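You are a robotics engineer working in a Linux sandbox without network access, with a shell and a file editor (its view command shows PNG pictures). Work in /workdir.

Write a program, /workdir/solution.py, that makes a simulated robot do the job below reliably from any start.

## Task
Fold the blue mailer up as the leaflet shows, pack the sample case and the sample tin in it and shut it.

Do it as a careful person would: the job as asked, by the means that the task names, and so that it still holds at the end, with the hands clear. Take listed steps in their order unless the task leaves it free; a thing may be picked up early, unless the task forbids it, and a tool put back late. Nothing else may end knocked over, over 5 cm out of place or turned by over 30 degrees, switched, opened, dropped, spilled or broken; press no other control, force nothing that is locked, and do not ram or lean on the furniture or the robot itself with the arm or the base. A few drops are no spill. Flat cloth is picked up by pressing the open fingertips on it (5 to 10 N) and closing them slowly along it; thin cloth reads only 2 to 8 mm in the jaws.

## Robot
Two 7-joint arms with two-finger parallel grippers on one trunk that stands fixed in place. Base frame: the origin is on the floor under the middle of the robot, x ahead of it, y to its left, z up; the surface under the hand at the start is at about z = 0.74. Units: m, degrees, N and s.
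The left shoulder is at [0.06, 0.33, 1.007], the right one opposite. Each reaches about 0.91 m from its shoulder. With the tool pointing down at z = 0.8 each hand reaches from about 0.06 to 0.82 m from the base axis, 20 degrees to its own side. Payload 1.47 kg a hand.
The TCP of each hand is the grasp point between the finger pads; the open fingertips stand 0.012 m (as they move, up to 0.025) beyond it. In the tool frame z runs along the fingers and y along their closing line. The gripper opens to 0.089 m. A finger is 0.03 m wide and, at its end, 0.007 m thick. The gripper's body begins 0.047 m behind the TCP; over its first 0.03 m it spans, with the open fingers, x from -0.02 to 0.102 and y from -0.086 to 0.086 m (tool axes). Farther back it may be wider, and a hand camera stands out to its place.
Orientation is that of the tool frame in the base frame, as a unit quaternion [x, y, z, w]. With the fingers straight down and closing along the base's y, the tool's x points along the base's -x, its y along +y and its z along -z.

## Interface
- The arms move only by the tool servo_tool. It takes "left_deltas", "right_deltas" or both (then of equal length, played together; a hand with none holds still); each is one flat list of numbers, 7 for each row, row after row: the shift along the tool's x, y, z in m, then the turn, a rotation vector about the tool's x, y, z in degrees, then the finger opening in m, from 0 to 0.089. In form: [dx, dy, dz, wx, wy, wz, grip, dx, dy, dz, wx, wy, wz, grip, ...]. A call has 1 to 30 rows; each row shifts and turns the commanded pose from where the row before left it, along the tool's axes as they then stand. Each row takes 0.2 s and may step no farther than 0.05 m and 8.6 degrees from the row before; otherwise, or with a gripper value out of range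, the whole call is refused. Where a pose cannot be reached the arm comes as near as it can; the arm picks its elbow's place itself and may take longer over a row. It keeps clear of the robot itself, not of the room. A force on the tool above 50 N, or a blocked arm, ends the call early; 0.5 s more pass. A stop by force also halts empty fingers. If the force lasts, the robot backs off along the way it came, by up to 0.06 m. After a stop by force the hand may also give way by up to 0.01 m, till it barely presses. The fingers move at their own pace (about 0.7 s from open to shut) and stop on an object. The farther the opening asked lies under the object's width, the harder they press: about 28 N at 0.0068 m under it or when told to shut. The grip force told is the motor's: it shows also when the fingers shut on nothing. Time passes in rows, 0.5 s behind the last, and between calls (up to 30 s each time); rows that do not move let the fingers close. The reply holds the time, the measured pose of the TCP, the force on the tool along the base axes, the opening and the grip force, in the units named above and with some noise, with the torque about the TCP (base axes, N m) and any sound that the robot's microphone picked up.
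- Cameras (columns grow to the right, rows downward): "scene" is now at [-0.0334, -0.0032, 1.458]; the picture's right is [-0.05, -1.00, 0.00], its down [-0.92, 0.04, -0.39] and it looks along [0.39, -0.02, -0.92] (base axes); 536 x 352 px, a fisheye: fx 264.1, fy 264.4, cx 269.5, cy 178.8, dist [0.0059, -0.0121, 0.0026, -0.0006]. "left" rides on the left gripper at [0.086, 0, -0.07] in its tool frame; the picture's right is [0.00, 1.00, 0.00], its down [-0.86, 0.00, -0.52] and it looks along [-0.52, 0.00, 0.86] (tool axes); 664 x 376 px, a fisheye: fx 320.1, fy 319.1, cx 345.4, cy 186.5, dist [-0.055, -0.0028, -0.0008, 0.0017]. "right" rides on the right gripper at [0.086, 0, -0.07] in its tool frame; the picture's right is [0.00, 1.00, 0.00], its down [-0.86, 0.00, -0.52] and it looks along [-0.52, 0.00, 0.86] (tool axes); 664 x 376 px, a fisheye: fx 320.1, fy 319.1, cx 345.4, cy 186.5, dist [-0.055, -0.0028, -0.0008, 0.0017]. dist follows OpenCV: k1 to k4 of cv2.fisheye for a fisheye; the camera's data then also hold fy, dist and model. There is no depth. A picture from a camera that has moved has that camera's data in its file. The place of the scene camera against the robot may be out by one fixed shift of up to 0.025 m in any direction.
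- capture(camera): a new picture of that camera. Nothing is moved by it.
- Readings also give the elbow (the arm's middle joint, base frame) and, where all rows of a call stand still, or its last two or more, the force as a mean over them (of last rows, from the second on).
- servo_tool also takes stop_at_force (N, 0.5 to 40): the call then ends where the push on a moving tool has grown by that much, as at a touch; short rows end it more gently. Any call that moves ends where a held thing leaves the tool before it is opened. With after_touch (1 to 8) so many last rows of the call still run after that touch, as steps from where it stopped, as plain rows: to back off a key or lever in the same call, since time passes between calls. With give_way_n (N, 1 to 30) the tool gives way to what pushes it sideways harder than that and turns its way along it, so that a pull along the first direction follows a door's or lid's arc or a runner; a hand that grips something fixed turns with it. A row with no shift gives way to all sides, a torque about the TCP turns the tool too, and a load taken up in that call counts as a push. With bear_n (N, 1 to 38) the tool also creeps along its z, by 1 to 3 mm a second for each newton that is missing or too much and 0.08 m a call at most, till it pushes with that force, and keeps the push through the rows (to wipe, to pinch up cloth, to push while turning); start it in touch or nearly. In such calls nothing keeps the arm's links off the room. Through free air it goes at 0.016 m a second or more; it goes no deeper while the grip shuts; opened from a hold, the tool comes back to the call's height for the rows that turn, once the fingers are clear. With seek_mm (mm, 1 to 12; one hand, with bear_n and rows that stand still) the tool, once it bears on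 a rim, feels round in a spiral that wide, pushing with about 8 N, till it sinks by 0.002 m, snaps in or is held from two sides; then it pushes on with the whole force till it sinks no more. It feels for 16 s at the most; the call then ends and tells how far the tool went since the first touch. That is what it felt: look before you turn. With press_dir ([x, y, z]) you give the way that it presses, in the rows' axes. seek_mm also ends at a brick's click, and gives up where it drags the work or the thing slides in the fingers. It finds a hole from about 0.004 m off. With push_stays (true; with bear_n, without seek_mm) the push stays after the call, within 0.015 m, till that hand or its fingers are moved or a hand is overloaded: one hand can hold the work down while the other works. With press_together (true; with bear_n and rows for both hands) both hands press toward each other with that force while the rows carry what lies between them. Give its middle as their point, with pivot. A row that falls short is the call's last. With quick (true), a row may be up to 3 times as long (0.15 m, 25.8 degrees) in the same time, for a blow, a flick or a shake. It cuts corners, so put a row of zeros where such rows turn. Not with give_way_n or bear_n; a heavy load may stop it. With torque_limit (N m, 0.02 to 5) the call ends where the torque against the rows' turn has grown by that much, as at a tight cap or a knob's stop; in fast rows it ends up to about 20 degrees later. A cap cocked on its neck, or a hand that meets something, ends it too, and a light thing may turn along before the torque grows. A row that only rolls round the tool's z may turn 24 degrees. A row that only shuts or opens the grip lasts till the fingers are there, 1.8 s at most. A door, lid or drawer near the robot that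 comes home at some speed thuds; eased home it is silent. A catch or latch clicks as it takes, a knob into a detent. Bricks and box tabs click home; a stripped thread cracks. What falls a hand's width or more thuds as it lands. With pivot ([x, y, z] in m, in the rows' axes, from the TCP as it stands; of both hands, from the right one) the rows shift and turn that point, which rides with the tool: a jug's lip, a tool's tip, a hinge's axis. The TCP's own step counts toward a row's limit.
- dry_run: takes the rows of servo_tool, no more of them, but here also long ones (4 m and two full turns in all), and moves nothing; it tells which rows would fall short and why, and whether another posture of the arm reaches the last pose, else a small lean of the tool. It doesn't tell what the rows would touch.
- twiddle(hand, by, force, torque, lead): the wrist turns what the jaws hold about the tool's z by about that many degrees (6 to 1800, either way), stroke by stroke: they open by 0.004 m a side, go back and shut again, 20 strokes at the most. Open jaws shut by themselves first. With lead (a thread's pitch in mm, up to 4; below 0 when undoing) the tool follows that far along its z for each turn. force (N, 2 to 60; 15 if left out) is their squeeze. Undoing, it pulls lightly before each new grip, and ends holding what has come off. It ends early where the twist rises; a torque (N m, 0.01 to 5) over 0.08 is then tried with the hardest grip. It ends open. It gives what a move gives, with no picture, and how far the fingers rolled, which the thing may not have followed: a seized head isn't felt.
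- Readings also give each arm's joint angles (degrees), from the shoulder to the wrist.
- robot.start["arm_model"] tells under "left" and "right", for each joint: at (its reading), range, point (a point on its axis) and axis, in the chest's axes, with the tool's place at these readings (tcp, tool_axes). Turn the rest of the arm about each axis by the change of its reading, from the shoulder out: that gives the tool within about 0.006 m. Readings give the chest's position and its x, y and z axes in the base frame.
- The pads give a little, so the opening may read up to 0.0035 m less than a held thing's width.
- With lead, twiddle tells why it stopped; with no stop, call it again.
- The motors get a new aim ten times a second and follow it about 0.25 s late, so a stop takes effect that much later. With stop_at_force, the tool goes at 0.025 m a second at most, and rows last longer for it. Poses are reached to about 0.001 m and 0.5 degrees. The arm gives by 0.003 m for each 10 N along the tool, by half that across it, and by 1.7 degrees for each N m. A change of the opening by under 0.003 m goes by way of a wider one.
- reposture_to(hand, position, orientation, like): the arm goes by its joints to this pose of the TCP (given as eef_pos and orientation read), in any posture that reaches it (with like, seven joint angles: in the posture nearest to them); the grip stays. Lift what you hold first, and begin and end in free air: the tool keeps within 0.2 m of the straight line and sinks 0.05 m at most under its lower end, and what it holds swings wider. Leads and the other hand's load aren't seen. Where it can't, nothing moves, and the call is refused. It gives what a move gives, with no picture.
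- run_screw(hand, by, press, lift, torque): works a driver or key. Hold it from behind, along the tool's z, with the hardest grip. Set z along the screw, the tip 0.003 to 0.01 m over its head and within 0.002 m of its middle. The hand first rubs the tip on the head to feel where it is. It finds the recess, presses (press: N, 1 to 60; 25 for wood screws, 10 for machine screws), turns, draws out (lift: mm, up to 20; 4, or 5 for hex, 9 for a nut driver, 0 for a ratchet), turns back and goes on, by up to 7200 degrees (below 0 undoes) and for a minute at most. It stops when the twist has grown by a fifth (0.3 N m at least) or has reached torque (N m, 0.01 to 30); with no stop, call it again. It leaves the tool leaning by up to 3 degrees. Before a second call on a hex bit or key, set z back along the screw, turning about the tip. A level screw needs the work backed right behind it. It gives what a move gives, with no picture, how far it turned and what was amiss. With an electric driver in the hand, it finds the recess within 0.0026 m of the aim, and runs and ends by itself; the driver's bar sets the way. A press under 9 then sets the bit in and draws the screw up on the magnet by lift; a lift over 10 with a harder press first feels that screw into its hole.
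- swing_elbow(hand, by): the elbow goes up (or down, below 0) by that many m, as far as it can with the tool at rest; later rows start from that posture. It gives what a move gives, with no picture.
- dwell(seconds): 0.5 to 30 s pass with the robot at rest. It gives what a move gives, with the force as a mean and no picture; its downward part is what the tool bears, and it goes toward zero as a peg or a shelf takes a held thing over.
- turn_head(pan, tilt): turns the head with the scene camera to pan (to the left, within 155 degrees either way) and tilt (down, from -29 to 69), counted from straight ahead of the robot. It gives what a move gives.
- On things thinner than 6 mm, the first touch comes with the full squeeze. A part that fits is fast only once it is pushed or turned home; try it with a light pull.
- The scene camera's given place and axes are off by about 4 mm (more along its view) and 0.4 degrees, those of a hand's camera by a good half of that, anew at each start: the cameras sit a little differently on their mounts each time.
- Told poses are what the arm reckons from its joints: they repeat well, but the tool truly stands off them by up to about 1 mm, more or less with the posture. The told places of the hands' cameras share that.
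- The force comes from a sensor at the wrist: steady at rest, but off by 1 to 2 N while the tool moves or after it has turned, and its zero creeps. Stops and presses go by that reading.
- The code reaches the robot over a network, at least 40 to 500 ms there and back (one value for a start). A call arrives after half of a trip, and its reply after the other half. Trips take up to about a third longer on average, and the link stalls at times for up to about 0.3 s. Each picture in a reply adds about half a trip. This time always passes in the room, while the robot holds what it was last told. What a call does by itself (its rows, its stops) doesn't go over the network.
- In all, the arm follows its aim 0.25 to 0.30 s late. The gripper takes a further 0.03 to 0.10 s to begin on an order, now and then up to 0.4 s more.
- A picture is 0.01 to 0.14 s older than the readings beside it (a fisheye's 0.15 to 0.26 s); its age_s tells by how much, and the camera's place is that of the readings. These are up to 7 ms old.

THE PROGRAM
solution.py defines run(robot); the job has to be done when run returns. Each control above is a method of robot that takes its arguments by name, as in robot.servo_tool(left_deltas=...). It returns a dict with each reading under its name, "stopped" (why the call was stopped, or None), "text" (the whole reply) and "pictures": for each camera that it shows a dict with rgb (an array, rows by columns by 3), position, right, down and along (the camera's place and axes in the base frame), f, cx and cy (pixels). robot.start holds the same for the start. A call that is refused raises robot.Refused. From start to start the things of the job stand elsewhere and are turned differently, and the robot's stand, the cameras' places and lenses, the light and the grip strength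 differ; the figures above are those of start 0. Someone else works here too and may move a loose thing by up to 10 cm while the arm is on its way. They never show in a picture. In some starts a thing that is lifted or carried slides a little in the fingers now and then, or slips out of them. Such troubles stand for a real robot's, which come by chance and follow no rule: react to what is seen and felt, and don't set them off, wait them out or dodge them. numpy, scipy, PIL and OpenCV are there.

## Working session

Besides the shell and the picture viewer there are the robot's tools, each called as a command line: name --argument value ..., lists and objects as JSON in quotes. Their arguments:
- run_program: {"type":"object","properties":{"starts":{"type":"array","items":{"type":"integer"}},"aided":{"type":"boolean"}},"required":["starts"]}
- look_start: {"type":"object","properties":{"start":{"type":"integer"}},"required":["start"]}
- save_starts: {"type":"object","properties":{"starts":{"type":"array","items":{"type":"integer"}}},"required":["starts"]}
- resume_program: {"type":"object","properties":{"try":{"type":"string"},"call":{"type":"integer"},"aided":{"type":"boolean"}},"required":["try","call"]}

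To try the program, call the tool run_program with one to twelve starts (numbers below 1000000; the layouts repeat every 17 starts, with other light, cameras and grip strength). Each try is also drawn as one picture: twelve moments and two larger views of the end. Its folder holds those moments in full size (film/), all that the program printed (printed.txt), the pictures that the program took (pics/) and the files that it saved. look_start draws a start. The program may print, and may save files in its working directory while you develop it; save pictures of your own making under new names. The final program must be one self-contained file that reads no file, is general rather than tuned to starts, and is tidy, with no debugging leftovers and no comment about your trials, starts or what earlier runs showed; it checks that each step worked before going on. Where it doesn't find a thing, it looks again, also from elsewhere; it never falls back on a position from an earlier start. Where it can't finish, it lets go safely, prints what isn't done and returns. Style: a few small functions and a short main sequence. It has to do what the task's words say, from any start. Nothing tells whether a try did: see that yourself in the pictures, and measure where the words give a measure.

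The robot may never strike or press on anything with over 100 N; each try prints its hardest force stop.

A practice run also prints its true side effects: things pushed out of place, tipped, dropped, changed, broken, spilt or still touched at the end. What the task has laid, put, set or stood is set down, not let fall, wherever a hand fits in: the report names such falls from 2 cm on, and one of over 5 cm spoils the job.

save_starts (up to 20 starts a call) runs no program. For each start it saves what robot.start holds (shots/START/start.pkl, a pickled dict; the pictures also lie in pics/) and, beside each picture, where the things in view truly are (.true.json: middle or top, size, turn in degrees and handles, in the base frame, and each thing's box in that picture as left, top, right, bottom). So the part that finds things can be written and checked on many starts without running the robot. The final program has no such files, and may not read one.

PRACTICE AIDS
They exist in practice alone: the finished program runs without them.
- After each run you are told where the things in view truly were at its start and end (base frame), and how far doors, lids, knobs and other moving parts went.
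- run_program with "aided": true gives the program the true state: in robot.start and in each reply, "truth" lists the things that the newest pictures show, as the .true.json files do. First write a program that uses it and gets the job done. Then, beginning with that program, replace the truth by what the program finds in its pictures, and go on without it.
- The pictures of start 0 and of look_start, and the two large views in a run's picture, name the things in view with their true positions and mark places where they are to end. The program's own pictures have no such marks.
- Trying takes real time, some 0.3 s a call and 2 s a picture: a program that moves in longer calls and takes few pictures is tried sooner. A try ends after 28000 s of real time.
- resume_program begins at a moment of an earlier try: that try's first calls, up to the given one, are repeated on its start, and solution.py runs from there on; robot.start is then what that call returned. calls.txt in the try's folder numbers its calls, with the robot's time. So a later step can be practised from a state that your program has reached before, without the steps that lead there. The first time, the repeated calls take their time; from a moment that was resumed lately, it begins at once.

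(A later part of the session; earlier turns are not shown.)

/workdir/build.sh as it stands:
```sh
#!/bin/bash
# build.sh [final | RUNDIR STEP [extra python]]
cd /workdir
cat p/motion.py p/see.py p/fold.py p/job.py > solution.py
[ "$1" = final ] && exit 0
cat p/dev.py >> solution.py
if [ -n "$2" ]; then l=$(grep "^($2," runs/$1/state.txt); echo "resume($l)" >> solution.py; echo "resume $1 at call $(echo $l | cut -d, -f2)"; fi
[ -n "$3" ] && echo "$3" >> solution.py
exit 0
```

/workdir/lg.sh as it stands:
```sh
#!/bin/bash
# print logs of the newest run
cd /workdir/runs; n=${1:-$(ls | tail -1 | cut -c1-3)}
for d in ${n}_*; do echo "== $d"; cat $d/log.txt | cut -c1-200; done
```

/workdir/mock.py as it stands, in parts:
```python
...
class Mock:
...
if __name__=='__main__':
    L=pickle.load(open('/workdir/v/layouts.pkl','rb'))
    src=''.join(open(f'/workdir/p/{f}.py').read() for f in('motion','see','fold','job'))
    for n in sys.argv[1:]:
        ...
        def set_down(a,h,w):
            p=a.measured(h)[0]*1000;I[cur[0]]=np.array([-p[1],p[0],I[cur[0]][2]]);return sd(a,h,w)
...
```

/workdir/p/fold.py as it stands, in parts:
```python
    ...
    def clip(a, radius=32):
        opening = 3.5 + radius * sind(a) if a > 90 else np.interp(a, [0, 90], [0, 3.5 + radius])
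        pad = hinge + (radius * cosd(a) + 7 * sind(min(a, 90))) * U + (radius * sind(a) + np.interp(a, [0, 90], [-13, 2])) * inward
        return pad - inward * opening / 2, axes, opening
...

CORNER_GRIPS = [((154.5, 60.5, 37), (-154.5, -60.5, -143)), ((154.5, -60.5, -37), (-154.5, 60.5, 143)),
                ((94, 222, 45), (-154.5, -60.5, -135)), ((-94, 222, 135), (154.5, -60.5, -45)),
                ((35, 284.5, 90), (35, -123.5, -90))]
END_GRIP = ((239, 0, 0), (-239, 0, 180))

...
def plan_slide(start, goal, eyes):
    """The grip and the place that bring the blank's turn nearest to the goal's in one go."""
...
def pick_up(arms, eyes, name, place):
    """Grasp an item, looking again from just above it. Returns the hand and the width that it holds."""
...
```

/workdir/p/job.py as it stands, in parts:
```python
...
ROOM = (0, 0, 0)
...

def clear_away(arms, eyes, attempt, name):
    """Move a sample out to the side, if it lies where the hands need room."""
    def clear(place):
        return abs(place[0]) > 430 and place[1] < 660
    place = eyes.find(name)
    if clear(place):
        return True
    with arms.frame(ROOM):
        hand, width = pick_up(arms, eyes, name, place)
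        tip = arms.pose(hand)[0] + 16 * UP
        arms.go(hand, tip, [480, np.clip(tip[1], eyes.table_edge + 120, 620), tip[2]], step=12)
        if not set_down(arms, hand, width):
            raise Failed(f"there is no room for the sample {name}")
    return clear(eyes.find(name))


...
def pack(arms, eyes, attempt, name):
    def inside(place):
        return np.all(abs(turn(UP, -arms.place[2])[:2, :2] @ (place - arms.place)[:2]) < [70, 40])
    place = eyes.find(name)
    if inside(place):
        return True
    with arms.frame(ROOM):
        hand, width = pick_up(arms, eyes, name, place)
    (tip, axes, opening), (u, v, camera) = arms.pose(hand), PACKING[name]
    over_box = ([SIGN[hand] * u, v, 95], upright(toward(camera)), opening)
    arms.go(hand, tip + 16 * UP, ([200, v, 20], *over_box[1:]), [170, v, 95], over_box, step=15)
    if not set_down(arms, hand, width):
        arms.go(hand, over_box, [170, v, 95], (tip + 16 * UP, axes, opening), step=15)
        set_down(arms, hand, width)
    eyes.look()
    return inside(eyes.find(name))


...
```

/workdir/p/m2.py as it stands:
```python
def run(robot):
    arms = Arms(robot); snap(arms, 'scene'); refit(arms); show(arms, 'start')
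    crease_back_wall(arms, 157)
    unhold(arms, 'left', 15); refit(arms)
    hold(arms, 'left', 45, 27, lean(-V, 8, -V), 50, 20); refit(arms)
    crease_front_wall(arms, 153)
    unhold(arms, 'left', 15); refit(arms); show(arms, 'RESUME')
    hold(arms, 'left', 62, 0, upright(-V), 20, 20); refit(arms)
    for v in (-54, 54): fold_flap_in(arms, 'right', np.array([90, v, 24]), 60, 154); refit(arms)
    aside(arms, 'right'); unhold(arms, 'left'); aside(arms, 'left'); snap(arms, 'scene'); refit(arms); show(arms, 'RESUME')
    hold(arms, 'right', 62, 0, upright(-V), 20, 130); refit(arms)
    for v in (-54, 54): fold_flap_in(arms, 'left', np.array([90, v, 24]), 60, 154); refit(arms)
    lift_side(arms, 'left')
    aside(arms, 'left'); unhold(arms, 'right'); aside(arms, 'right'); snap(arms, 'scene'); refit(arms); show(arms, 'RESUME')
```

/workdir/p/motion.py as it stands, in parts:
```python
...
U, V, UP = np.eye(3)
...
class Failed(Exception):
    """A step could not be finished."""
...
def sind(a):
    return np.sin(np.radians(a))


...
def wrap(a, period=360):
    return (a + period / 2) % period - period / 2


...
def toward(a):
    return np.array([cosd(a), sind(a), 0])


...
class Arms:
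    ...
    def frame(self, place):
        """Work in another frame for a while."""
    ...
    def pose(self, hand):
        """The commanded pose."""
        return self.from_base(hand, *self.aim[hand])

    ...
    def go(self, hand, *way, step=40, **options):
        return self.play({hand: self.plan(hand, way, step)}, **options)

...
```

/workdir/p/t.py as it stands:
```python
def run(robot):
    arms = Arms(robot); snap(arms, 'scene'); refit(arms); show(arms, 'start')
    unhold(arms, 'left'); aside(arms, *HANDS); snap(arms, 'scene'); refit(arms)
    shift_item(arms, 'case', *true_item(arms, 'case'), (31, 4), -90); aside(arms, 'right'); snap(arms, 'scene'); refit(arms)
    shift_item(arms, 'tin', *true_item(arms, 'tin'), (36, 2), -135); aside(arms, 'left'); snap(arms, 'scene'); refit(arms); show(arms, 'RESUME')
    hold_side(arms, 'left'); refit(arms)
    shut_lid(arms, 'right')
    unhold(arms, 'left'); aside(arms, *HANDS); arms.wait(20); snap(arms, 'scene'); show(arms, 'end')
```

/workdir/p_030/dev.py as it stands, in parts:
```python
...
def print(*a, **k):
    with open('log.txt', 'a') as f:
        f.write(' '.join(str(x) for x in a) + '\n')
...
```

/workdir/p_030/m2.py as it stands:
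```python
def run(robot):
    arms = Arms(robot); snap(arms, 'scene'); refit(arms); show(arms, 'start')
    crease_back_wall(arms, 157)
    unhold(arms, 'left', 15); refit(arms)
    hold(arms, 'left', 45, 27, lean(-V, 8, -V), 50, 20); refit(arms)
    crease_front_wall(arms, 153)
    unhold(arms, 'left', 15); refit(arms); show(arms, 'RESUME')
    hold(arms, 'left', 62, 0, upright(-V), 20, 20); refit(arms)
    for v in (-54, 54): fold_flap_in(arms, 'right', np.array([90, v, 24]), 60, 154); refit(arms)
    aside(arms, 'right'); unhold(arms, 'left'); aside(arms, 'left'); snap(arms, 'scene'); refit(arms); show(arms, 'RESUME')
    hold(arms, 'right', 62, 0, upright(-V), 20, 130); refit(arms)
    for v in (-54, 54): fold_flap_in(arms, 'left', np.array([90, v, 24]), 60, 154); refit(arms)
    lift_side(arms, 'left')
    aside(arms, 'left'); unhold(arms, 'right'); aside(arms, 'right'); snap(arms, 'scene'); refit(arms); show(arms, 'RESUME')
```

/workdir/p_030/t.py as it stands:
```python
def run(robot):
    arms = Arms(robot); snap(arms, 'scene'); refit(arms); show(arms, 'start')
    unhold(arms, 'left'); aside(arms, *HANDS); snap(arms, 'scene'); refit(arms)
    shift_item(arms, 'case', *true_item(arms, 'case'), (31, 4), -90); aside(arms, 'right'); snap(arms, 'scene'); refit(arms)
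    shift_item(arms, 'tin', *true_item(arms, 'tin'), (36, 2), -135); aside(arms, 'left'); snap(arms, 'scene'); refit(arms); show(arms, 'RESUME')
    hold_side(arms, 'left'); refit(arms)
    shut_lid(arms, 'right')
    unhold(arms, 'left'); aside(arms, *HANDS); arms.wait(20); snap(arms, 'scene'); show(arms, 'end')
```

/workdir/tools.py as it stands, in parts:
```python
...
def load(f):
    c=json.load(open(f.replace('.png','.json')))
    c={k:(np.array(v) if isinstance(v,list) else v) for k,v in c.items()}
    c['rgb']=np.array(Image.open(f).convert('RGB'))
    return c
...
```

```bash
cd /workdir && rm p/m2.py p/t.py && python3 - <<'E'
s=open('p/job.py').read()
s=s.replace('''        hand, width = pick_up(arms, eyes, name, place)
        tip = arms.pose(hand)[0] + 16 * UP
        arms.go(hand, tip, [480, np.clip(tip[1], eyes.table_edge + 120, 620), tip[2]], step=12)
        if not set_down(arms, hand, width):
            raise Failed(f"there is no room for the sample {name}")
    return clear''','''        put_aside(arms, eyes, *pick_up(arms, eyes, name, place))
    return clear''')
s=s.replace('''def clear_away(''','''def put_aside(arms, eyes, hand, width):
    with arms.frame(ROOM):
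        tip = arms.pose(hand)[0] + 16 * UP
        arms.go(hand, tip, [480, np.clip(tip[1], eyes.table_edge + 120, 620), tip[2]], step=12)
        if not set_down(arms, hand, width):
            raise Failed("there is no room to put the sample down")


def clear_away(''')
s=s.replace('''    arms.go(hand, tip + 16 * UP, ([200, v, 20], *over_box[1:]), [170, v, 95], over_box, step=15)
    if not set_down(arms, hand, width):
        arms.go(hand, over_box, [170, v, 95], (tip + 16 * UP, axes, opening), step=15)
        set_down(arms, hand, width)
''','''    fits = width < 60 and abs(axes[2, 0]) < sind(3)
    if fits:
        arms.go(hand, tip + 16 * UP, ([230, v, 20], *over_box[1:]), [190, v, 95], over_box, step=15)
    if not (fits and set_down(arms, hand, width)):
        put_aside(arms, eyes, hand, width)
''')
open('p/job.py','w').write(s)
E
./build.sh; cat > t5.py <<'E'
import pickle,types,collections
exec(''.join(open(f'p/{f}.py').read() for f in('motion','see','fold')))
L=pickle.load(open('v/layouts.pkl','rb'));rng=np.random.default_rng(0);C=collections.Counter()
def n(p,e,v=0):
    g=np.array([0,e.table_edge+85,0.])
    for i in range(9):
        if np.all(abs(np.r_[p[:2]-g[:2],wrap(p[2])])<[30,7,3]): return i
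        try: grip,p=plan_slide(p,g,e)
        except Failed: return 'fail%d'%i
        if v: print('  G%d'%CORNER_GRIPS.index(grip),p.round(),end='')
        p=p+rng.normal(0,[2,2,1])
    return 'many'
for k,(p,(a,b)) in L.items():
    e=types.SimpleNamespace(table_edge=a,leaflet=max(b,a+430));print(k,p.round(),end='');print(' ->',n(p,e,1))
    for _ in range(20):
        r=n(p+np.r_[100*toward(rng.uniform(0,360))[:2],rng.uniform(-20,20)],e);C[r]+=1
print(C)
E
python3 t5.py
```

```text
0 [143. 565. -13.]  G0 [  0. 499.   0.] -> 1
1 [ 83. 528.  23.]  G1 [  0. 452.   0.] -> 1
2 [ -2. 574. -48.]  G0 [  0. 448.   0.] -> 1
3 [-29. 690. 151.]  G2 [ 51. 607. 102.]  G4 [ 45. 571.  61.]  G3 [ 15. 546.  17.]  G1 [  0. 506.   0.] -> 4
4 [ -9. 583. -95.]  G4 [-45. 457. -59.]  G2 [-16. 433. -18.]  G0 [  0. 403.   0.] -> 3
5 [ 57. 574.  17.]  G1 [  0. 554.   0.] -> 1
6 [ -5. 512. -21.]  G0 [  0. 404.   0.] -> 1
7 [  90.  621. -106.]  G4 [-44. 516. -58.]  G2 [-16. 493. -17.]  G0 [  0. 453.   0.] -> 3
8 [ 91. 517.  -2.]  G0 [  0. 403.   0.] -> 1
9 [ 93. 477. 119.]  G4 [ 45. 415.  60.]  G3 [ 15. 391.  17.]  G1 [  0. 351.  -0.] -> 3
10 [ 114.  562. -116.]  G4 [-44. 462. -58.]  G2 [-16. 440. -17.]  G0 [  0. 400.  -0.] -> 3
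11 [105. 451.  -5.]  G0 [  0. 405.   0.] -> 1
12 [112. 507.  22.]  G1 [  0. 399.   0.] -> 1
13 [  28.  597. -127.]  G3 [ -51.  547. -102.]  G4 [-45. 511. -60.]  G2 [-15. 487. -17.]  G0 [  0. 457.  -0.] -> 4
14 [  50.  675. -148.]  G3 [ -51.  592. -100.]  G4 [-45. 557. -60.]  G2 [-16. 534. -18.]  G0 [  0. 503.   0.] -> 4
15 [ 96. 529. -23.]  G0 [  0. 399.   0.] -> 1
16 [192. 470. -26.]  G0 [  0. 402.   0.] -> 1
Counter({1: 176, 4: 71, 3: 53, 'fail0': 24, 2: 8, 5: 7, 0: 1})
```

```bash
cd /workdir && python3 - <<'E'
s=open('p/fold.py').read()
s=s.replace("((35, 284.5, 90), (35, -123.5, -90))]","((35, 284.5, 90), (35, -123.5, -90)), ((150.5, 179, 0), (-150.5, 179, 180))]").replace("CORNER_GRIPS = [((154.5, 60.5, 37), (-154.5, -60.5, -143)), ((154.5, -60.5, -37), (-154.5, 60.5, 143)),\n                ","# Pairs of places on the blank's outline for the two hands: u, v and the way out.\nGRIPS = [((154.5, 60.5, 37), (-154.5, -60.5, -143)), ((154.5, -60.5, -37), (-154.5, 60.5, 143)),\n         ").replace("\n                ((35, 284.5","\n         ((35, 284.5").replace("CORNER_GRIPS","GRIPS")
open('p/fold.py','w').write(s)
E
sed -i 's/CORNER_GRIPS/GRIPS/' t5.py; python3 t5.py | tail -1; ./build.sh
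```

```text
Counter({1: 185, 4: 70, 3: 55, 'fail0': 16, 2: 7, 5: 6, 0: 1})
```

run_program --starts '[9,5,14,4,16]' --aided true

```text
start 9: the program ran to its end; ended at 345 s after 158 calls; force stops 0; side effects: none; picture: runs/032_start9/film.png
truly, at the start (base frame, m): blue mailer middle [0.477, -0.093, 0.741], turned 29.0 degrees; sample case middle [0.497, -0.286, 0.749], turned -118.0 degrees; blue mailer inside top [0.475, -0.089, 0.743], turned 29.0 degrees; sample tin middle [0.492, 0.232, 0.749], turned 134.0 degrees; blue mailer front wall middle [0.517, -0.167, 0.741], turned to 0.0 degrees (shut 90.0, open 0.0); blue mailer left front ear middle [0.417, -0.221, 0.741], turned to -0.0 degrees (shut 90.0, open 0.0); blue mailer right front ear middle [0.617, -0.112, 0.741], turned to -0.0 degrees (shut 90.0, open 0.0); blue mailer left outer wall middle [0.367, -0.152, 0.741], turned to -0.0 degrees (shut 90.0, open 0.0); blue mailer left wall top middle [0.336, -0.169, 0.741], turned to 0.0 degrees (shut 90.0, open 0.0); blue mailer right outer wall middle [0.586, -0.033, 0.741], turned to -0.0 degrees (shut 90.0, open 0.0); blue mailer left inner wall middle [0.306, -0.186, 0.741], turned to 0.0 degrees (shut 90.0, open 0.0); blue mailer tuck flap middle [0.357, 0.127, 0.741], turned to -0.0 degrees (shut 90.0, open 0.0); blue mailer lid middle [0.395, 0.056, 0.741], turned to -0.0 degrees (shut 90.0, open 0.0); leaflet middle [0.818, -0.109, 0.873], turned -93.0 degrees; blue mailer right wall top middle [0.617, -0.016, 0.741], turned to 0.0 degrees (shut 90.0, open 0.0); blue mailer right lid wing middle [0.488, 0.107, 0.741], turned to 0.0 degrees (shut 90.0, open 0.0)
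truly, at the end (base frame, m): blue mailer middle [0.354, 0.0, 0.741], turned -90.0 degrees; sample case middle [0.499, -0.479, 0.749], turned -117.0 degrees; blue mailer inside top [0.358, 0.0, 0.743], turned -90.0 degrees; sample tin middle [0.49, 0.48, 0.749], turned 134.0 degrees; blue mailer left lid wing middle [0.436, 0.105, 0.851], turned to 15.4 degrees (shut 90.0, open 0.0); blue mailer right lid wing middle [0.436, -0.104, 0.851], turned to 18.7 degrees (shut 90.0, open 0.0); blue mailer right inner wall middle [0.355, -0.194, 0.742], turned to -0.0 degrees (shut 90.0, open 0.0); blue mailer left inner wall middle [0.353, 0.194, 0.742], turned to -0.0 degrees (shut 90.0, open 0.0); blue mailer left back ear middle [0.422, 0.109, 0.771], turned to -35.2 degrees (shut 90.0, open 0.0); blue mailer right back ear middle [0.421, -0.111, 0.771], turned to -27.8 degrees (shut 90.0, open 0.0); blue mailer left wall top middle [0.353, 0.16, 0.742], turned to -0.0 degrees (shut 90.0, open 0.0); blue mailer right wall top middle [0.355, -0.16, 0.742], turned to 0.0 degrees (shut 90.0, open 0.0); blue mailer left outer wall middle [0.353, 0.125, 0.742], turned to 0.1 degrees (shut 90.0, open 0.0); blue mailer tuck flap middle [0.488, 0.0, 0.912], turned to 0.0 degrees (shut 90.0, open 0.0); blue mailer right outer wall middle [0.355, -0.125, 0.742], turned to 0.0 degrees (shut 90.0, open 0.0); blue mailer lid middle [0.441, 0.0, 0.847], turned to -34.5 degrees (shut 90.0, open 0.0)
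truly, parts that move: blue mailer front wall turns from 90 (shut) to 0 (open) degrees: 0 at the start, 0 to 1.3 on the way, 1.2 at the end; blue mailer left front ear turns from 90 (shut) to 0 (open) degrees: -0 at the start, -0 to 0.1 on the way, 0.1 at the end; blue mailer right front ear turns from 90 (shut) to 0 (open) degrees: -0 at the start, -0 to -0 on the way, 0 at the end; blue mailer left outer wall turns from 90 (shut) to 0 (open) degrees: -0 at the start, -0 to 0.7 on the way, 0.1 at the end; blue mailer left wall top turns from 90 (shut) to 0 (open) degrees: 0 at the start, 0 to 0 on the way, -0 at the end; blue mailer right outer wall turns from 90 (shut) to 0 (open) degrees: -0 at the start, -0 to 0.6 on the way, 0 at the end; blue mailer left inner wall turns from 90 (shut) to 0 (open) degrees: 0 at the start, 0 to 0 on the way, -0 at the end; blue mailer tuck flap turns from 90 (shut) to 0 (open) degrees: -0 at the start, -0 to 0.1 on the way, 0 at the end
Could not 6: give rows for one hand, or as many for the one as for the other. Not done: 6; 7; 8; 9; 10; 11; 12; 13; 14; 15; 16; 17; 18; 19; 20; 21; 22.

start 5: the program ran to its end; ended at 300 s after 155 calls; force stops 0; side effects: none; picture: runs/032_start5/film.png
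truly, at the start (base frame, m): blue mailer middle [0.574, -0.057, 0.741], turned -73.0 degrees; sample case middle [0.767, -0.424, 0.749], turned -123.0 degrees; blue mailer inside top [0.578, -0.056, 0.743], turned -73.0 degrees; sample tin middle [0.767, 0.364, 0.749], turned -154.0 degrees
truly, at the end (base frame, m): blue mailer middle [0.556, 0.0, 0.741], turned -89.0 degrees; sample case middle [0.621, -0.48, 0.749], turned -123.0 degrees; blue mailer inside top [0.56, 0.0, 0.743], turned -89.0 degrees; sample tin middle [0.621, 0.48, 0.749], turned -153.0 degrees; blue mailer left lid wing middle [0.634, 0.106, 0.851], turned to 16.1 degrees (shut 90.0, open 0.0); blue mailer right lid wing middle [0.639, -0.102, 0.851], turned to 18.6 degrees (shut 90.0, open 0.0); blue mailer right inner wall middle [0.56, -0.194, 0.742], turned to -0.0 degrees (shut 90.0, open 0.0); blue mailer left inner wall middle [0.551, 0.194, 0.742], turned to -0.0 degrees (shut 90.0, open 0.0); blue mailer right wall top middle [0.559, -0.16, 0.742], turned to 0.0 degrees (shut 90.0, open 0.0); blue mailer left wall top middle [0.552, 0.159, 0.742], turned to -0.0 degrees (shut 90.0, open 0.0); blue mailer left back ear middle [0.622, 0.11, 0.771], turned to -38.4 degrees (shut 90.0, open 0.0); blue mailer right back ear middle [0.625, -0.109, 0.771], turned to -30.5 degrees (shut 90.0, open 0.0); blue mailer right front ear middle [0.492, -0.111, 0.772], turned to -36.8 degrees (shut 90.0, open 0.0); blue mailer left front ear middle [0.487, 0.107, 0.772], turned to -36.8 degrees (shut 90.0, open 0.0); blue mailer right outer wall middle [0.559, -0.125, 0.742], turned to 0.0 degrees (shut 90.0, open 0.0); blue mailer left outer wall middle [0.553, 0.125, 0.742], turned to 0.0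 degrees (shut 90.0, open 0.0)
truly, parts that move: blue mailer right front ear turns from 90 (shut) to 0 (open) degrees: -0 at the start, -67.1 to 0.1 on the way, -36.8 at the end; blue mailer right inner wall turns from 90 (shut) to 0 (open) degrees: 0 at the start, 0 to 0 on the way, -0 at the end; blue mailer right wall top turns from 90 (shut) to 0 (open) degrees: 0 at the start, 0 to 0 on the way, 0 at the end; blue mailer right outer wall turns from 90 (shut) to 0 (open) degrees: -0 at the start, -0 to 0.8 on the way, 0 at the end; blue mailer left inner wall turns from 90 (shut) to 0 (open) degrees: 0 at the start, 0 to 0 on the way, -0 at the end; blue mailer left wall top turns from 90 (shut) to 0 (open) degrees: 0 at the start, 0 to 0 on the way, -0 at the end; blue mailer front wall turns from 90 (shut) to 0 (open) degrees: -0 at the start, -0 to 157.6 on the way, 93.6 at the end; blue mailer left back ear turns from 90 (shut) to 0 (open) degrees: 0 at the start, -68.6 to 0 on the way, -38.4 at the end
Could not 6: give rows for one hand, or as many for the one as for the other. Not done: 6; 7; 8; 9; 10; 11; 12; 13; 14; 15; 16; 17; 18; 19; 20; 21; 22.

start 14: the program ran to its end; ended at 321 s after 159 calls; force stops 0; side effects: none; picture: runs/032_start14/film.png
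truly, at the start (base frame, m): blue mailer middle [0.675, -0.05, 0.741], turned 122.0 degrees; sample case middle [0.591, -0.43, 0.749], turned 55.0 degrees; blue mailer inside top [0.671, -0.052, 0.743], turned 122.0 degrees; sample tin middle [0.581, 0.282, 0.749], turned -95.0 degrees; blue mailer left lid wing middle [0.587, -0.229, 0.741], turned to 0.0 degrees (shut 90.0, open 0.0); blue mailer tuck flap middle [0.463, -0.182, 0.741], turned to -0.0 degrees (shut 90.0, open 0.0); blue mailer left back ear middle [0.664, -0.191, 0.741], turned to 0.0 degrees (shut 90.0, open 0.0); blue mailer lid middle [0.531, -0.14, 0.741], turned to -0.0 degrees (shut 90.0, open 0.0); blue mailer back wall middle [0.602, -0.095, 0.741], turned to -0.0 degrees (shut 90.0, open 0.0); blue mailer right inner wall middle [0.571, 0.115, 0.741], turned to 0.0 degrees (shut 90.0, open 0.0); blue mailer left wall top middle [0.76, -0.185, 0.741], turned to 0.0 degrees (shut 90.0, open 0.0); blue mailer left outer wall middle [0.741, -0.155, 0.741], turned to -0.0 degrees (shut 90.0, open 0.0); blue mailer left inner wall middle [0.778, -0.214, 0.741], turned to 0.0 degrees (shut 90.0, open 0.0); blue mailer right wall top middle [0.59, 0.086, 0.741], turned to 0.0 degrees (shut 90.0, open 0.0); blue mailer right lid wing middle [0.475, -0.051, 0.741], turned to 0.0 degrees (shut 90.0, open 0.0); blue mailer right back ear middle [0.543, 0.002, 0.741], turned to 0.0 degrees (shut 90.0, open 0.0)
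truly, at the end (base frame, m): blue mailer middle [0.503, 0.001, 0.741], turned -90.0 degrees; sample case middle [0.591, -0.43, 0.749], turned 55.0 degrees; blue mailer inside top [0.507, 0.001, 0.743], turned -90.0 degrees; sample tin middle [0.579, 0.48, 0.749], turned -101.0 degrees; blue mailer left lid wing middle [0.584, 0.105, 0.851], turned to 15.3 degrees (shut 90.0, open 0.0); blue mailer right lid wing middle [0.582, -0.104, 0.852], turned to 18.6 degrees (shut 90.0, open 0.0); blue mailer left inner wall middle [0.504, 0.195, 0.742], turned to -0.0 degrees (shut 90.0, open 0.0); blue mailer right inner wall middle [0.502, -0.193, 0.742], turned to -0.0 degrees (shut 90.0, open 0.0); blue mailer left wall top middle [0.504, 0.161, 0.742], turned to 0.0 degrees (shut 90.0, open 0.0); blue mailer right wall top middle [0.502, -0.159, 0.742], turned to 0.0 degrees (shut 90.0, open 0.0); blue mailer left back ear middle [0.573, 0.109, 0.771], turned to -37.3 degrees (shut 90.0, open 0.0); blue mailer right back ear middle [0.569, -0.11, 0.771], turned to -29.6 degrees (shut 90.0, open 0.0); blue mailer left front ear middle [0.437, 0.11, 0.772], turned to -37.7 degrees (shut 90.0, open 0.0); blue mailer right front ear middle [0.436, -0.108, 0.772], turned to -37.7 degrees (shut 90.0, open 0.0); blue mailer left outer wall middle [0.504, 0.126, 0.742], turned to 0.0 degrees (shut 90.0, open 0.0); blue mailer right outer wall middle [0.502, -0.124, 0.742], turned to 0.0 degrees (shut 90.0, open 0.0)
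truly, parts that move: blue mailer left lid wing turns from 90 (shut) to 0 (open) degrees: 0 at the start, 0 to 40.3 on the way, 15.3 at the end; blue mailer tuck flap turns from 90 (shut) to 0 (open) degrees: -0 at the start, -0 to -0 on the way, 0 at the end; blue mailer left back ear turns from 90 (shut) to 0 (open) degrees: 0 at the start, -67.4 to 0 on the way, -37.3 at the end; blue mailer lid turns from 90 (shut) to 0 (open) degrees: -0 at the start, -65.2 to 6.4 on the way, -34.4 at the end; blue mailer back wall turns from 90 (shut) to 0 (open) degrees: -0 at the start, -0 to 157.7 on the way, 88.9 at the end; blue mailer right inner wall turns from 90 (shut) to 0 (open) degrees: 0 at the start, 0 to 0 on the way, -0 at the end; blue mailer left wall top turns from 90 (shut) to 0 (open) degrees: 0 at the start, 0 to 0 on the way, 0 at the end; blue mailer left outer wall turns from 90 (shut) to 0 (open) degrees: -0 at the start, -0 to 0.9 on the way, 0 at the end
Could not 6: give rows for one hand, or as many for the one as for the other. Not done: 6; 7; 8; 9; 10; 11; 12; 13; 14; 15; 16; 17; 18; 19; 20; 21; 22.

start 4: the program ran to its end; ended at 335 s after 159 calls; force stops 0; side effects: none; picture: runs/032_start4/film.png
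truly, at the start (base frame, m): blue mailer middle [0.583, 0.009, 0.741], turned 175.0 degrees; sample case middle [0.527, -0.403, 0.749], turned -60.0 degrees; blue mailer inside top [0.582, 0.005, 0.743], turned 175.0 degrees; sample tin middle [0.579, 0.232, 0.749], turned 151.0 degrees; blue mailer right front ear middle [0.477, 0.103, 0.741], turned to -0.0 degrees (shut 90.0, open 0.0); blue mailer right wall top middle [0.423, 0.023, 0.741], turned to 0.0 degrees (shut 90.0, open 0.0); blue mailer right outer wall middle [0.458, 0.02, 0.741], turned to -0.0 degrees (shut 90.0, open 0.0); blue mailer right inner wall middle [0.389, 0.026, 0.741], turned to 0.0 degrees (shut 90.0, open 0.0); blue mailer front wall middle [0.59, 0.094, 0.741], turned to 0.0 degrees (shut 90.0, open 0.0); blue mailer right lid wing middle [0.463, -0.151, 0.741], turned to 0.0 degrees (shut 90.0, open 0.0); blue mailer right back ear middle [0.462, -0.065, 0.741], turned to 0.0 degrees (shut 90.0, open 0.0); blue mailer lid middle [0.567, -0.16, 0.741], turned to -0.0 degrees (shut 90.0, open 0.0); blue mailer tuck flap middle [0.56, -0.24, 0.741], turned to -0.0 degrees (shut 90.0, open 0.0); blue mailer back wall middle [0.575, -0.076, 0.741], turned to -0.0 degrees (shut 90.0, open 0.0); blue mailer left front ear middle [0.703, 0.083, 0.741], turned to -0.0 degrees (shut 90.0, open 0.0); blue mailer left lid wing middle [0.672, -0.169, 0.741], turned to 0.0 degrees (shut 90.0, open 0.0)
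truly, at the end (base frame, m): blue mailer middle [0.403, 0.0, 0.741], turned -89.0 degrees; sample case middle [0.526, -0.48, 0.749], turned -60.0 degrees; blue mailer inside top [0.407, 0.001, 0.743], turned -89.0 degrees; sample tin middle [0.579, 0.48, 0.749], turned 151.0 degrees; blue mailer left lid wing middle [0.484, 0.106, 0.85], turned to 16.5 degrees (shut 90.0, open 0.0); blue mailer right lid wing middle [0.487, -0.102, 0.851], turned to 19.4 degrees (shut 90.0, open 0.0); blue mailer right inner wall middle [0.406, -0.194, 0.742], turned to -0.0 degrees (shut 90.0, open 0.0); blue mailer left inner wall middle [0.4, 0.195, 0.742], turned to -0.0 degrees (shut 90.0, open 0.0); blue mailer right wall top middle [0.406, -0.159, 0.742], turned to -0.0 degrees (shut 90.0, open 0.0); blue mailer left wall top middle [0.401, 0.16, 0.742], turned to 0.0 degrees (shut 90.0, open 0.0); blue mailer left back ear middle [0.471, 0.11, 0.771], turned to -38.5 degrees (shut 90.0, open 0.0); blue mailer right back ear middle [0.472, -0.109, 0.771], turned to -30.7 degrees (shut 90.0, open 0.0); blue mailer right front ear middle [0.34, -0.111, 0.772], turned to -30.0 degrees (shut 90.0, open 0.0); blue mailer left front ear middle [0.336, 0.11, 0.772], turned to -30.0 degrees (shut 90.0, open 0.0); blue mailer right outer wall middle [0.405, -0.125, 0.742], turned to 0.0 degrees (shut 90.0, open 0.0); blue mailer left outer wall middle [0.401, 0.125, 0.742], turned to 0.0 degrees (shut 90.0, open 0.0)
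truly, parts that move: blue mailer right front ear turns from 90 (shut) to 0 (open) degrees: -0 at the start, -56.2 to 0.2 on the way, -30 at the end; blue mailer right wall top turns from 90 (shut) to 0 (open) degrees: 0 at the start, 0 to 0 on the way, -0 at the end; blue mailer right outer wall turns from 90 (shut) to 0 (open) degrees: -0 at the start, -0 to 0.8 on the way, 0 at the end; blue mailer right inner wall turns from 90 (shut) to 0 (open) degrees: 0 at the start, 0 to 0 on the way, -0 at the end; blue mailer front wall turns from 90 (shut) to 0 (open) degrees: 0 at the start, 0 to 154.3 on the way, 91.4 at the end; blue mailer right lid wing turns from 90 (shut) to 0 (open) degrees: 0 at the start, 0 to 42.4 on the way, 19.4 at the end; blue mailer right back ear turns from 90 (shut) to 0 (open) degrees: 0 at the start, -68.8 to 1.1 on the way, -30.7 at the end; blue mailer lid turns from 90 (shut) to 0 (open) degrees: -0 at the start, -66.9 to 5.9 on the way, -35.7 at the end
Could not 6: give rows for one hand, or as many for the one as for the other. Not done: 6; 7; 8; 9; 10; 11; 12; 13; 14; 15; 16; 17; 18; 19; 20; 21; 22.

start 16: the program ran to its end; ended at 302 s after 119 calls; force stops 0; side effects: none; picture: runs/032_start16/film.png
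truly, at the start (base frame, m): blue mailer middle [0.47, -0.192, 0.741], turned -116.0 degrees; sample case middle [0.57, -0.462, 0.749], turned -163.0 degrees; blue mailer inside top [0.474, -0.193, 0.743], turned -116.0 degrees; sample tin middle [0.566, 0.215, 0.749], turned 52.0 degrees; blue mailer left front ear middle [0.445, -0.052, 0.741], turned to -0.0 degrees (shut 90.0, open 0.0); blue mailer left inner wall middle [0.557, -0.018, 0.741], turned to 0.0 degrees (shut 90.0, open 0.0); blue mailer left wall top middle [0.541, -0.048, 0.741], turned to 0.0 degrees (shut 90.0, open 0.0); blue mailer left outer wall middle [0.526, -0.08, 0.741], turned to -0.0 degrees (shut 90.0, open 0.0); blue mailer front wall middle [0.394, -0.154, 0.741], turned to 0.0 degrees (shut 90.0, open 0.0); blue mailer left back ear middle [0.596, -0.127, 0.741], turned to 0.0 degrees (shut 90.0, open 0.0); blue mailer right back ear middle [0.495, -0.331, 0.741], turned to 0.0 degrees (shut 90.0, open 0.0); blue mailer right lid wing middle [0.575, -0.361, 0.741], turned to 0.0 degrees (shut 90.0, open 0.0); blue mailer right inner wall middle [0.384, -0.365, 0.741], turned to 0.0 degrees (shut 90.0, open 0.0); blue mailer right wall top middle [0.399, -0.335, 0.741], turned to 0.0 degrees (shut 90.0, open 0.0); blue mailer right outer wall middle [0.415, -0.304, 0.741], turned to -0.0 degrees (shut 90.0, open 0.0); blue mailer back wall middle [0.547, -0.23, 0.741], turned to -0.0 degrees (shut 90.0, open 0.0)
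truly, at the end (base frame, m): blue mailer middle [0.404, -0.001, 0.741], turned -90.0 degrees; sample case middle [0.57, -0.462, 0.749], turned -163.0 degrees; blue mailer inside top [0.408, -0.001, 0.743], turned -90.0 degrees; sample tin middle [0.566, 0.48, 0.749], turned 52.0 degrees; blue mailer right lid wing middle [0.486, -0.104, 0.852], turned to 20.4 degrees (shut 90.0, open 0.0); blue mailer left lid wing middle [0.486, 0.104, 0.851], turned to 16.3 degrees (shut 90.0, open 0.0); blue mailer right inner wall middle [0.406, -0.195, 0.742], turned to -0.0 degrees (shut 90.0, open 0.0); blue mailer left inner wall middle [0.403, 0.194, 0.742], turned to 0.0 degrees (shut 90.0, open 0.0); blue mailer right wall top middle [0.405, -0.16, 0.742], turned to 0.0 degrees (shut 90.0, open 0.0); blue mailer left wall top middle [0.403, 0.159, 0.742], turned to 0.0 degrees (shut 90.0, open 0.0); blue mailer right back ear middle [0.471, -0.111, 0.771], turned to -27.9 degrees (shut 90.0, open 0.0); blue mailer right front ear middle [0.339, -0.11, 0.772], turned to -35.6 degrees (shut 90.0, open 0.0); blue mailer left back ear middle [0.473, 0.109, 0.771], turned to -35.3 degrees (shut 90.0, open 0.0); blue mailer left front ear middle [0.338, 0.108, 0.772], turned to -35.6 degrees (shut 90.0, open 0.0); blue mailer right outer wall middle [0.405, -0.126, 0.742], turned to 0.0 degrees (shut 90.0, open 0.0); blue mailer left outer wall middle [0.404, 0.124, 0.742], turned to 0.0 degrees (shut 90.0, open 0.0)
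truly, parts that move: blue mailer left front ear turns from 90 (shut) to 0 (open) degrees: -0 at the start, -64.5 to 0.1 on the way, -35.6 at the end; blue mailer left inner wall turns from 90 (shut) to 0 (open) degrees: 0 at the start, 0 to 0 on the way, 0 at the end; blue mailer left wall top turns from 90 (shut) to 0 (open) degrees: 0 at the start, 0 to 0 on the way, 0 at the end; blue mailer left outer wall turns from 90 (shut) to 0 (open) degrees: -0 at the start, -0 to 0.9 on the way, 0 at the end; blue mailer front wall turns from 90 (shut) to 0 (open) degrees: 0 at the start, 0 to 156.8 on the way, 93.4 at the end; blue mailer left back ear turns from 90 (shut) to 0 (open) degrees: 0 at the start, -64.6 to 0 on the way, -35.3 at the end; blue mailer right back ear turns from 90 (shut) to 0 (open) degrees: 0 at the start, -64.6 to 1.4 on the way, -27.9 at the end; blue mailer right lid wing turns from 90 (shut) to 0 (open) degrees: 0 at the start, 0 to 44 on the way, 20.4 at the end
Could not 6: give rows for one hand, or as many for the one as for the other. Not done: 6; 7; 8; 9; 10; 11; 12; 13; 14; 15; 16; 17; 18; 19; 20; 21; 22.
```

```bash
cd /workdir; ./lg.sh | grep -v "^  \|^STEP.* 0 #" | cut -c1-150; tail -22 runs/032_start9/log.txt | cut -c1-140
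```

```text
== 032_start14
JOINTS 2 find_mailer right [ 22. -20. -30. 121. -10.  77. 176.]
LOOK #22 51,673,-148 bad0.000 1s  ERR 1.1,-1.6,0.2 
LOOK #58 -48,591,-100 bad0.000 1s  ERR 1.8,-1.7,0.1 
LOOK #71 -44,558,-60 bad0.000 1s  ERR 1.7,-0.9,0.1 
LOOK #83 -15,535,-18 bad0.000 1s  ERR 1.5,-0.9,0.2 
LOOK #95 1,504,-1 bad0.000 1s  ERR 1.3,-1.0,0.2 li+4
LOOK #104 1,503,-1 bad0.000 1s lw=15 rw=15 ERR 1.3,-0.9,0.1 
! 127 stand_back stopped in row 3 (left hand): the held thing left the tool; the commanded pose is now the 
LOOK #134 1,502,-1 bad0.000 2s back=89 lid=-34 lbe=-38 rbe=-31 ERR 1.5,-1.0,0.1 
! 155 stand_back stopped in row 3 (left hand): the held thing left the tool; the commanded pose is now the 
EXC Refused('give rows for one hand, or as many for the one as for the other')
== 032_start16
LOOK #24 191,470,-26 bad0.000 1s  ERR -0.7,-0.7,0.1 
LOOK #59 -0,405,-0 bad0.000 1s  ERR -1.2,-0.8,0.1 
LOOK #68 -1,403,-1 bad0.000 1s lw=16 rw=16 ERR -1.1,-0.9,0.2 lt+4
! 88 stand_back stopped in row 3 (left hand): the held thing left the tool; the commanded pose is now the 
LOOK #95 -1,403,-1 bad0.000 1s back=88 lid=-33 lbe=-36 rbe=-28 ERR -1.4,-1.1,-0.0 lt+4
! 114 stand_back stopped in row 3 (left hand): the held thing left the tool; the commanded pose is now the 
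EXC Refused('give rows for one hand, or as many for the one as for the other')
== 032_start4
JOINTS 2 find_mailer right [  4. -18. -15. 121.  -4.  77. 171.]
LOOK #23 -8,581,-95 bad0.001 1s  ERR 1.1,-2.0,0.4 
LOOK #74 -45,465,-59 bad0.000 1s  ERR 1.4,-1.1,0.3 
LOOK #86 -16,444,-17 bad0.000 1s  ERR 1.2,-1.4,0.3 
LOOK #98 1,402,-0 bad0.000 1s  ERR 0.7,-1.1,0.2 
LOOK #107 -0,401,0 bad0.000 1s lw=18 rw=16 ERR 0.8,-1.1,0.4 
! 129 stand_back stopped in row 3 (left hand): the held thing left the tool; the commanded pose is now the 
LOOK #136 0,402,0 bad0.000 2s back=88 lid=-34 lbe=-39 rbe=-31 ERR 0.8,-0.8,0.2 
! 154 stand_back stopped in row 3 (left hand): the held thing left the tool; the commanded pose is now the 
EXC Refused('give rows for one hand, or as many for the one as for the other')
== 032_start5
LOOK #21 58,575,17 bad0.000 1s  ERR 0.7,0.3,0.1 
! 51 put_aside stopped in row 13 (left hand): the held thing left the tool; the commanded pose is now the
EXC Blocked('the sample slipped out of the fingers')
LOOK #58 58,575,17 bad0.000 1s  ERR 0.9,0.3,0.2 
STEP 2 move the tin out of the way 1 #58 t91
LOOK #89 1,557,1 bad0.000 1s  ERR 0.7,-0.0,0.0 
LOOK #100 1,555,1 bad0.000 1s lw=16 rw=16 ERR 0.8,0.4,-0.1 
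! 124 stand_back stopped in row 3 (left hand): the held thing left the tool; the commanded pose is now the 
LOOK #132 1,555,1 bad0.000 2s back=89 lid=-34 lbe=-38 rbe=-30 ERR 1.2,0.0,0.2 
! 151 stand_back stopped in row 3 (left hand): the held thing left the tool; the commanded pose is now the 
EXC Refused('give rows for one hand, or as many for the one as for the other')
== 032_start9
JOINTS 2 find_mailer right [ 19. -20. -28. 121. -10.  77. 175.]
LOOK #24 93,476,119 bad0.000 1s  ERR 0.8,-0.3,0.1 
LOOK #76 48,418,59 bad0.000 1s  ERR 1.1,0.0,0.0 
LOOK #88 17,396,18 bad0.000 1s  ERR 1.4,0.2,0.0 
LOOK #100 1,356,1 bad0.000 1s  ERR 1.3,0.0,0.1 
LOOK #109 2,354,1 bad0.000 1s lw=15 rw=17 ERR 1.6,0.1,0.1 
! 131 stand_back stopped in row 3 (left hand): the held thing left the tool; the commanded pose is now the 
LOOK #138 2,354,1 bad0.000 2s back=88 lid=-34 lbe=-36 rbe=-27 ERR 1.3,-0.0,0.1 
JOINTS 148 crease_front_wall right [  8. -26.  72. 168.  -6.  15. 176.]
JOINTS 149 crease_front_wall right [  9. -26.  72. 168.  -6.  15. 176.]
JOINTS 152 crease_front_wall right [ 27. -62.  27. 177.   8.  42. 129.]
! 153 stand_back stopped in row 3 (left hand): the held thing left the tool; the commanded pose is now the 
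EXC Refused('give rows for one hand, or as many for the one as for the other')
  pin_base:544 #139 t298 L 45,28,101 F1,1,0 g50 | -1,-0,-0 
  pin_base:544 #140 t300 L 45,28,22 F1,1,-0 g50 | -1,-0,-0 
  pin_base:545 #141 t301 L 45,27,8 F1,1,0 g50 | -1,0,-0 
  press:237 #142 t302 L 44,28,5 F1,-1,4 g50 | -1,0,-0 
  press:237 #143 t304 L 44,28,4 F3,-3,13 g51 | -1,0,-0 
  press:237 #144 t305 L 44,28,4 F3,-2,18 g52 | -1,0,-0 
  press:237 #145 t306 L 45,28,4 F3,-3,22 g53 | -1,0,-0 
  crease_front_wall:598 #148 t313 L 45,28,4 F3,-2,21 g53 R 54,-130,31 F-0,-0,1 g0 | -1,0,-0 
JOINTS 148 crease_front_wall right [  8. -26.  72. 168.  -6.  15. 176.]
  crease_front_wall:599 #149 t314 L 45,28,4 F3,-2,21 g53 R 54,-130,31 F-0,-1,1 g0 | -1,0,-0 
JOINTS 149 crease_front_wall right [  9. -26.  72. 168.  -6.  15. 176.]
  crease_front_wall:600 #150 t319 L 45,28,4 F3,-2,22 g53 R 54,-12,24 F-0,-0,1 g0 | -1,1,-0 
  crease_front_wall:602 #151 t328 L 44,28,4 F3,-2,22 g53 R 54,-12,25 F0,-0,1 g0 | -1,1,-0 
  crease_front_wall:603 #152 t331 L 44,28,4 F3,-2,21 g53 R 170,-61,149 F-0,-1,1 g0 | -1,1,-0 
JOINTS 152 crease_front_wall right [ 27. -62.  27. 177.   8.  42. 129.]
  stand_back:536 #153 t332 L 46,381,36 F0,1,2 g50 R 171,298,178 F-0,-0,1 g0 |  
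! 153 stand_back stopped in row 3 (left hand): the held thing left the tool; the commanded pose is now the 
  stand_back:536 #154 t334 L 48,379,33 F1,1,0 g50 R 172,298,177 F0,-1,1 g0 |  
  stand_back:536 #155 t341 |  
EXC Refused('give rows for one hand, or as many for the one as for the other')
  stand_back:536 #156 t343 |  
  elbow_up:261 #157 t345 |  
```

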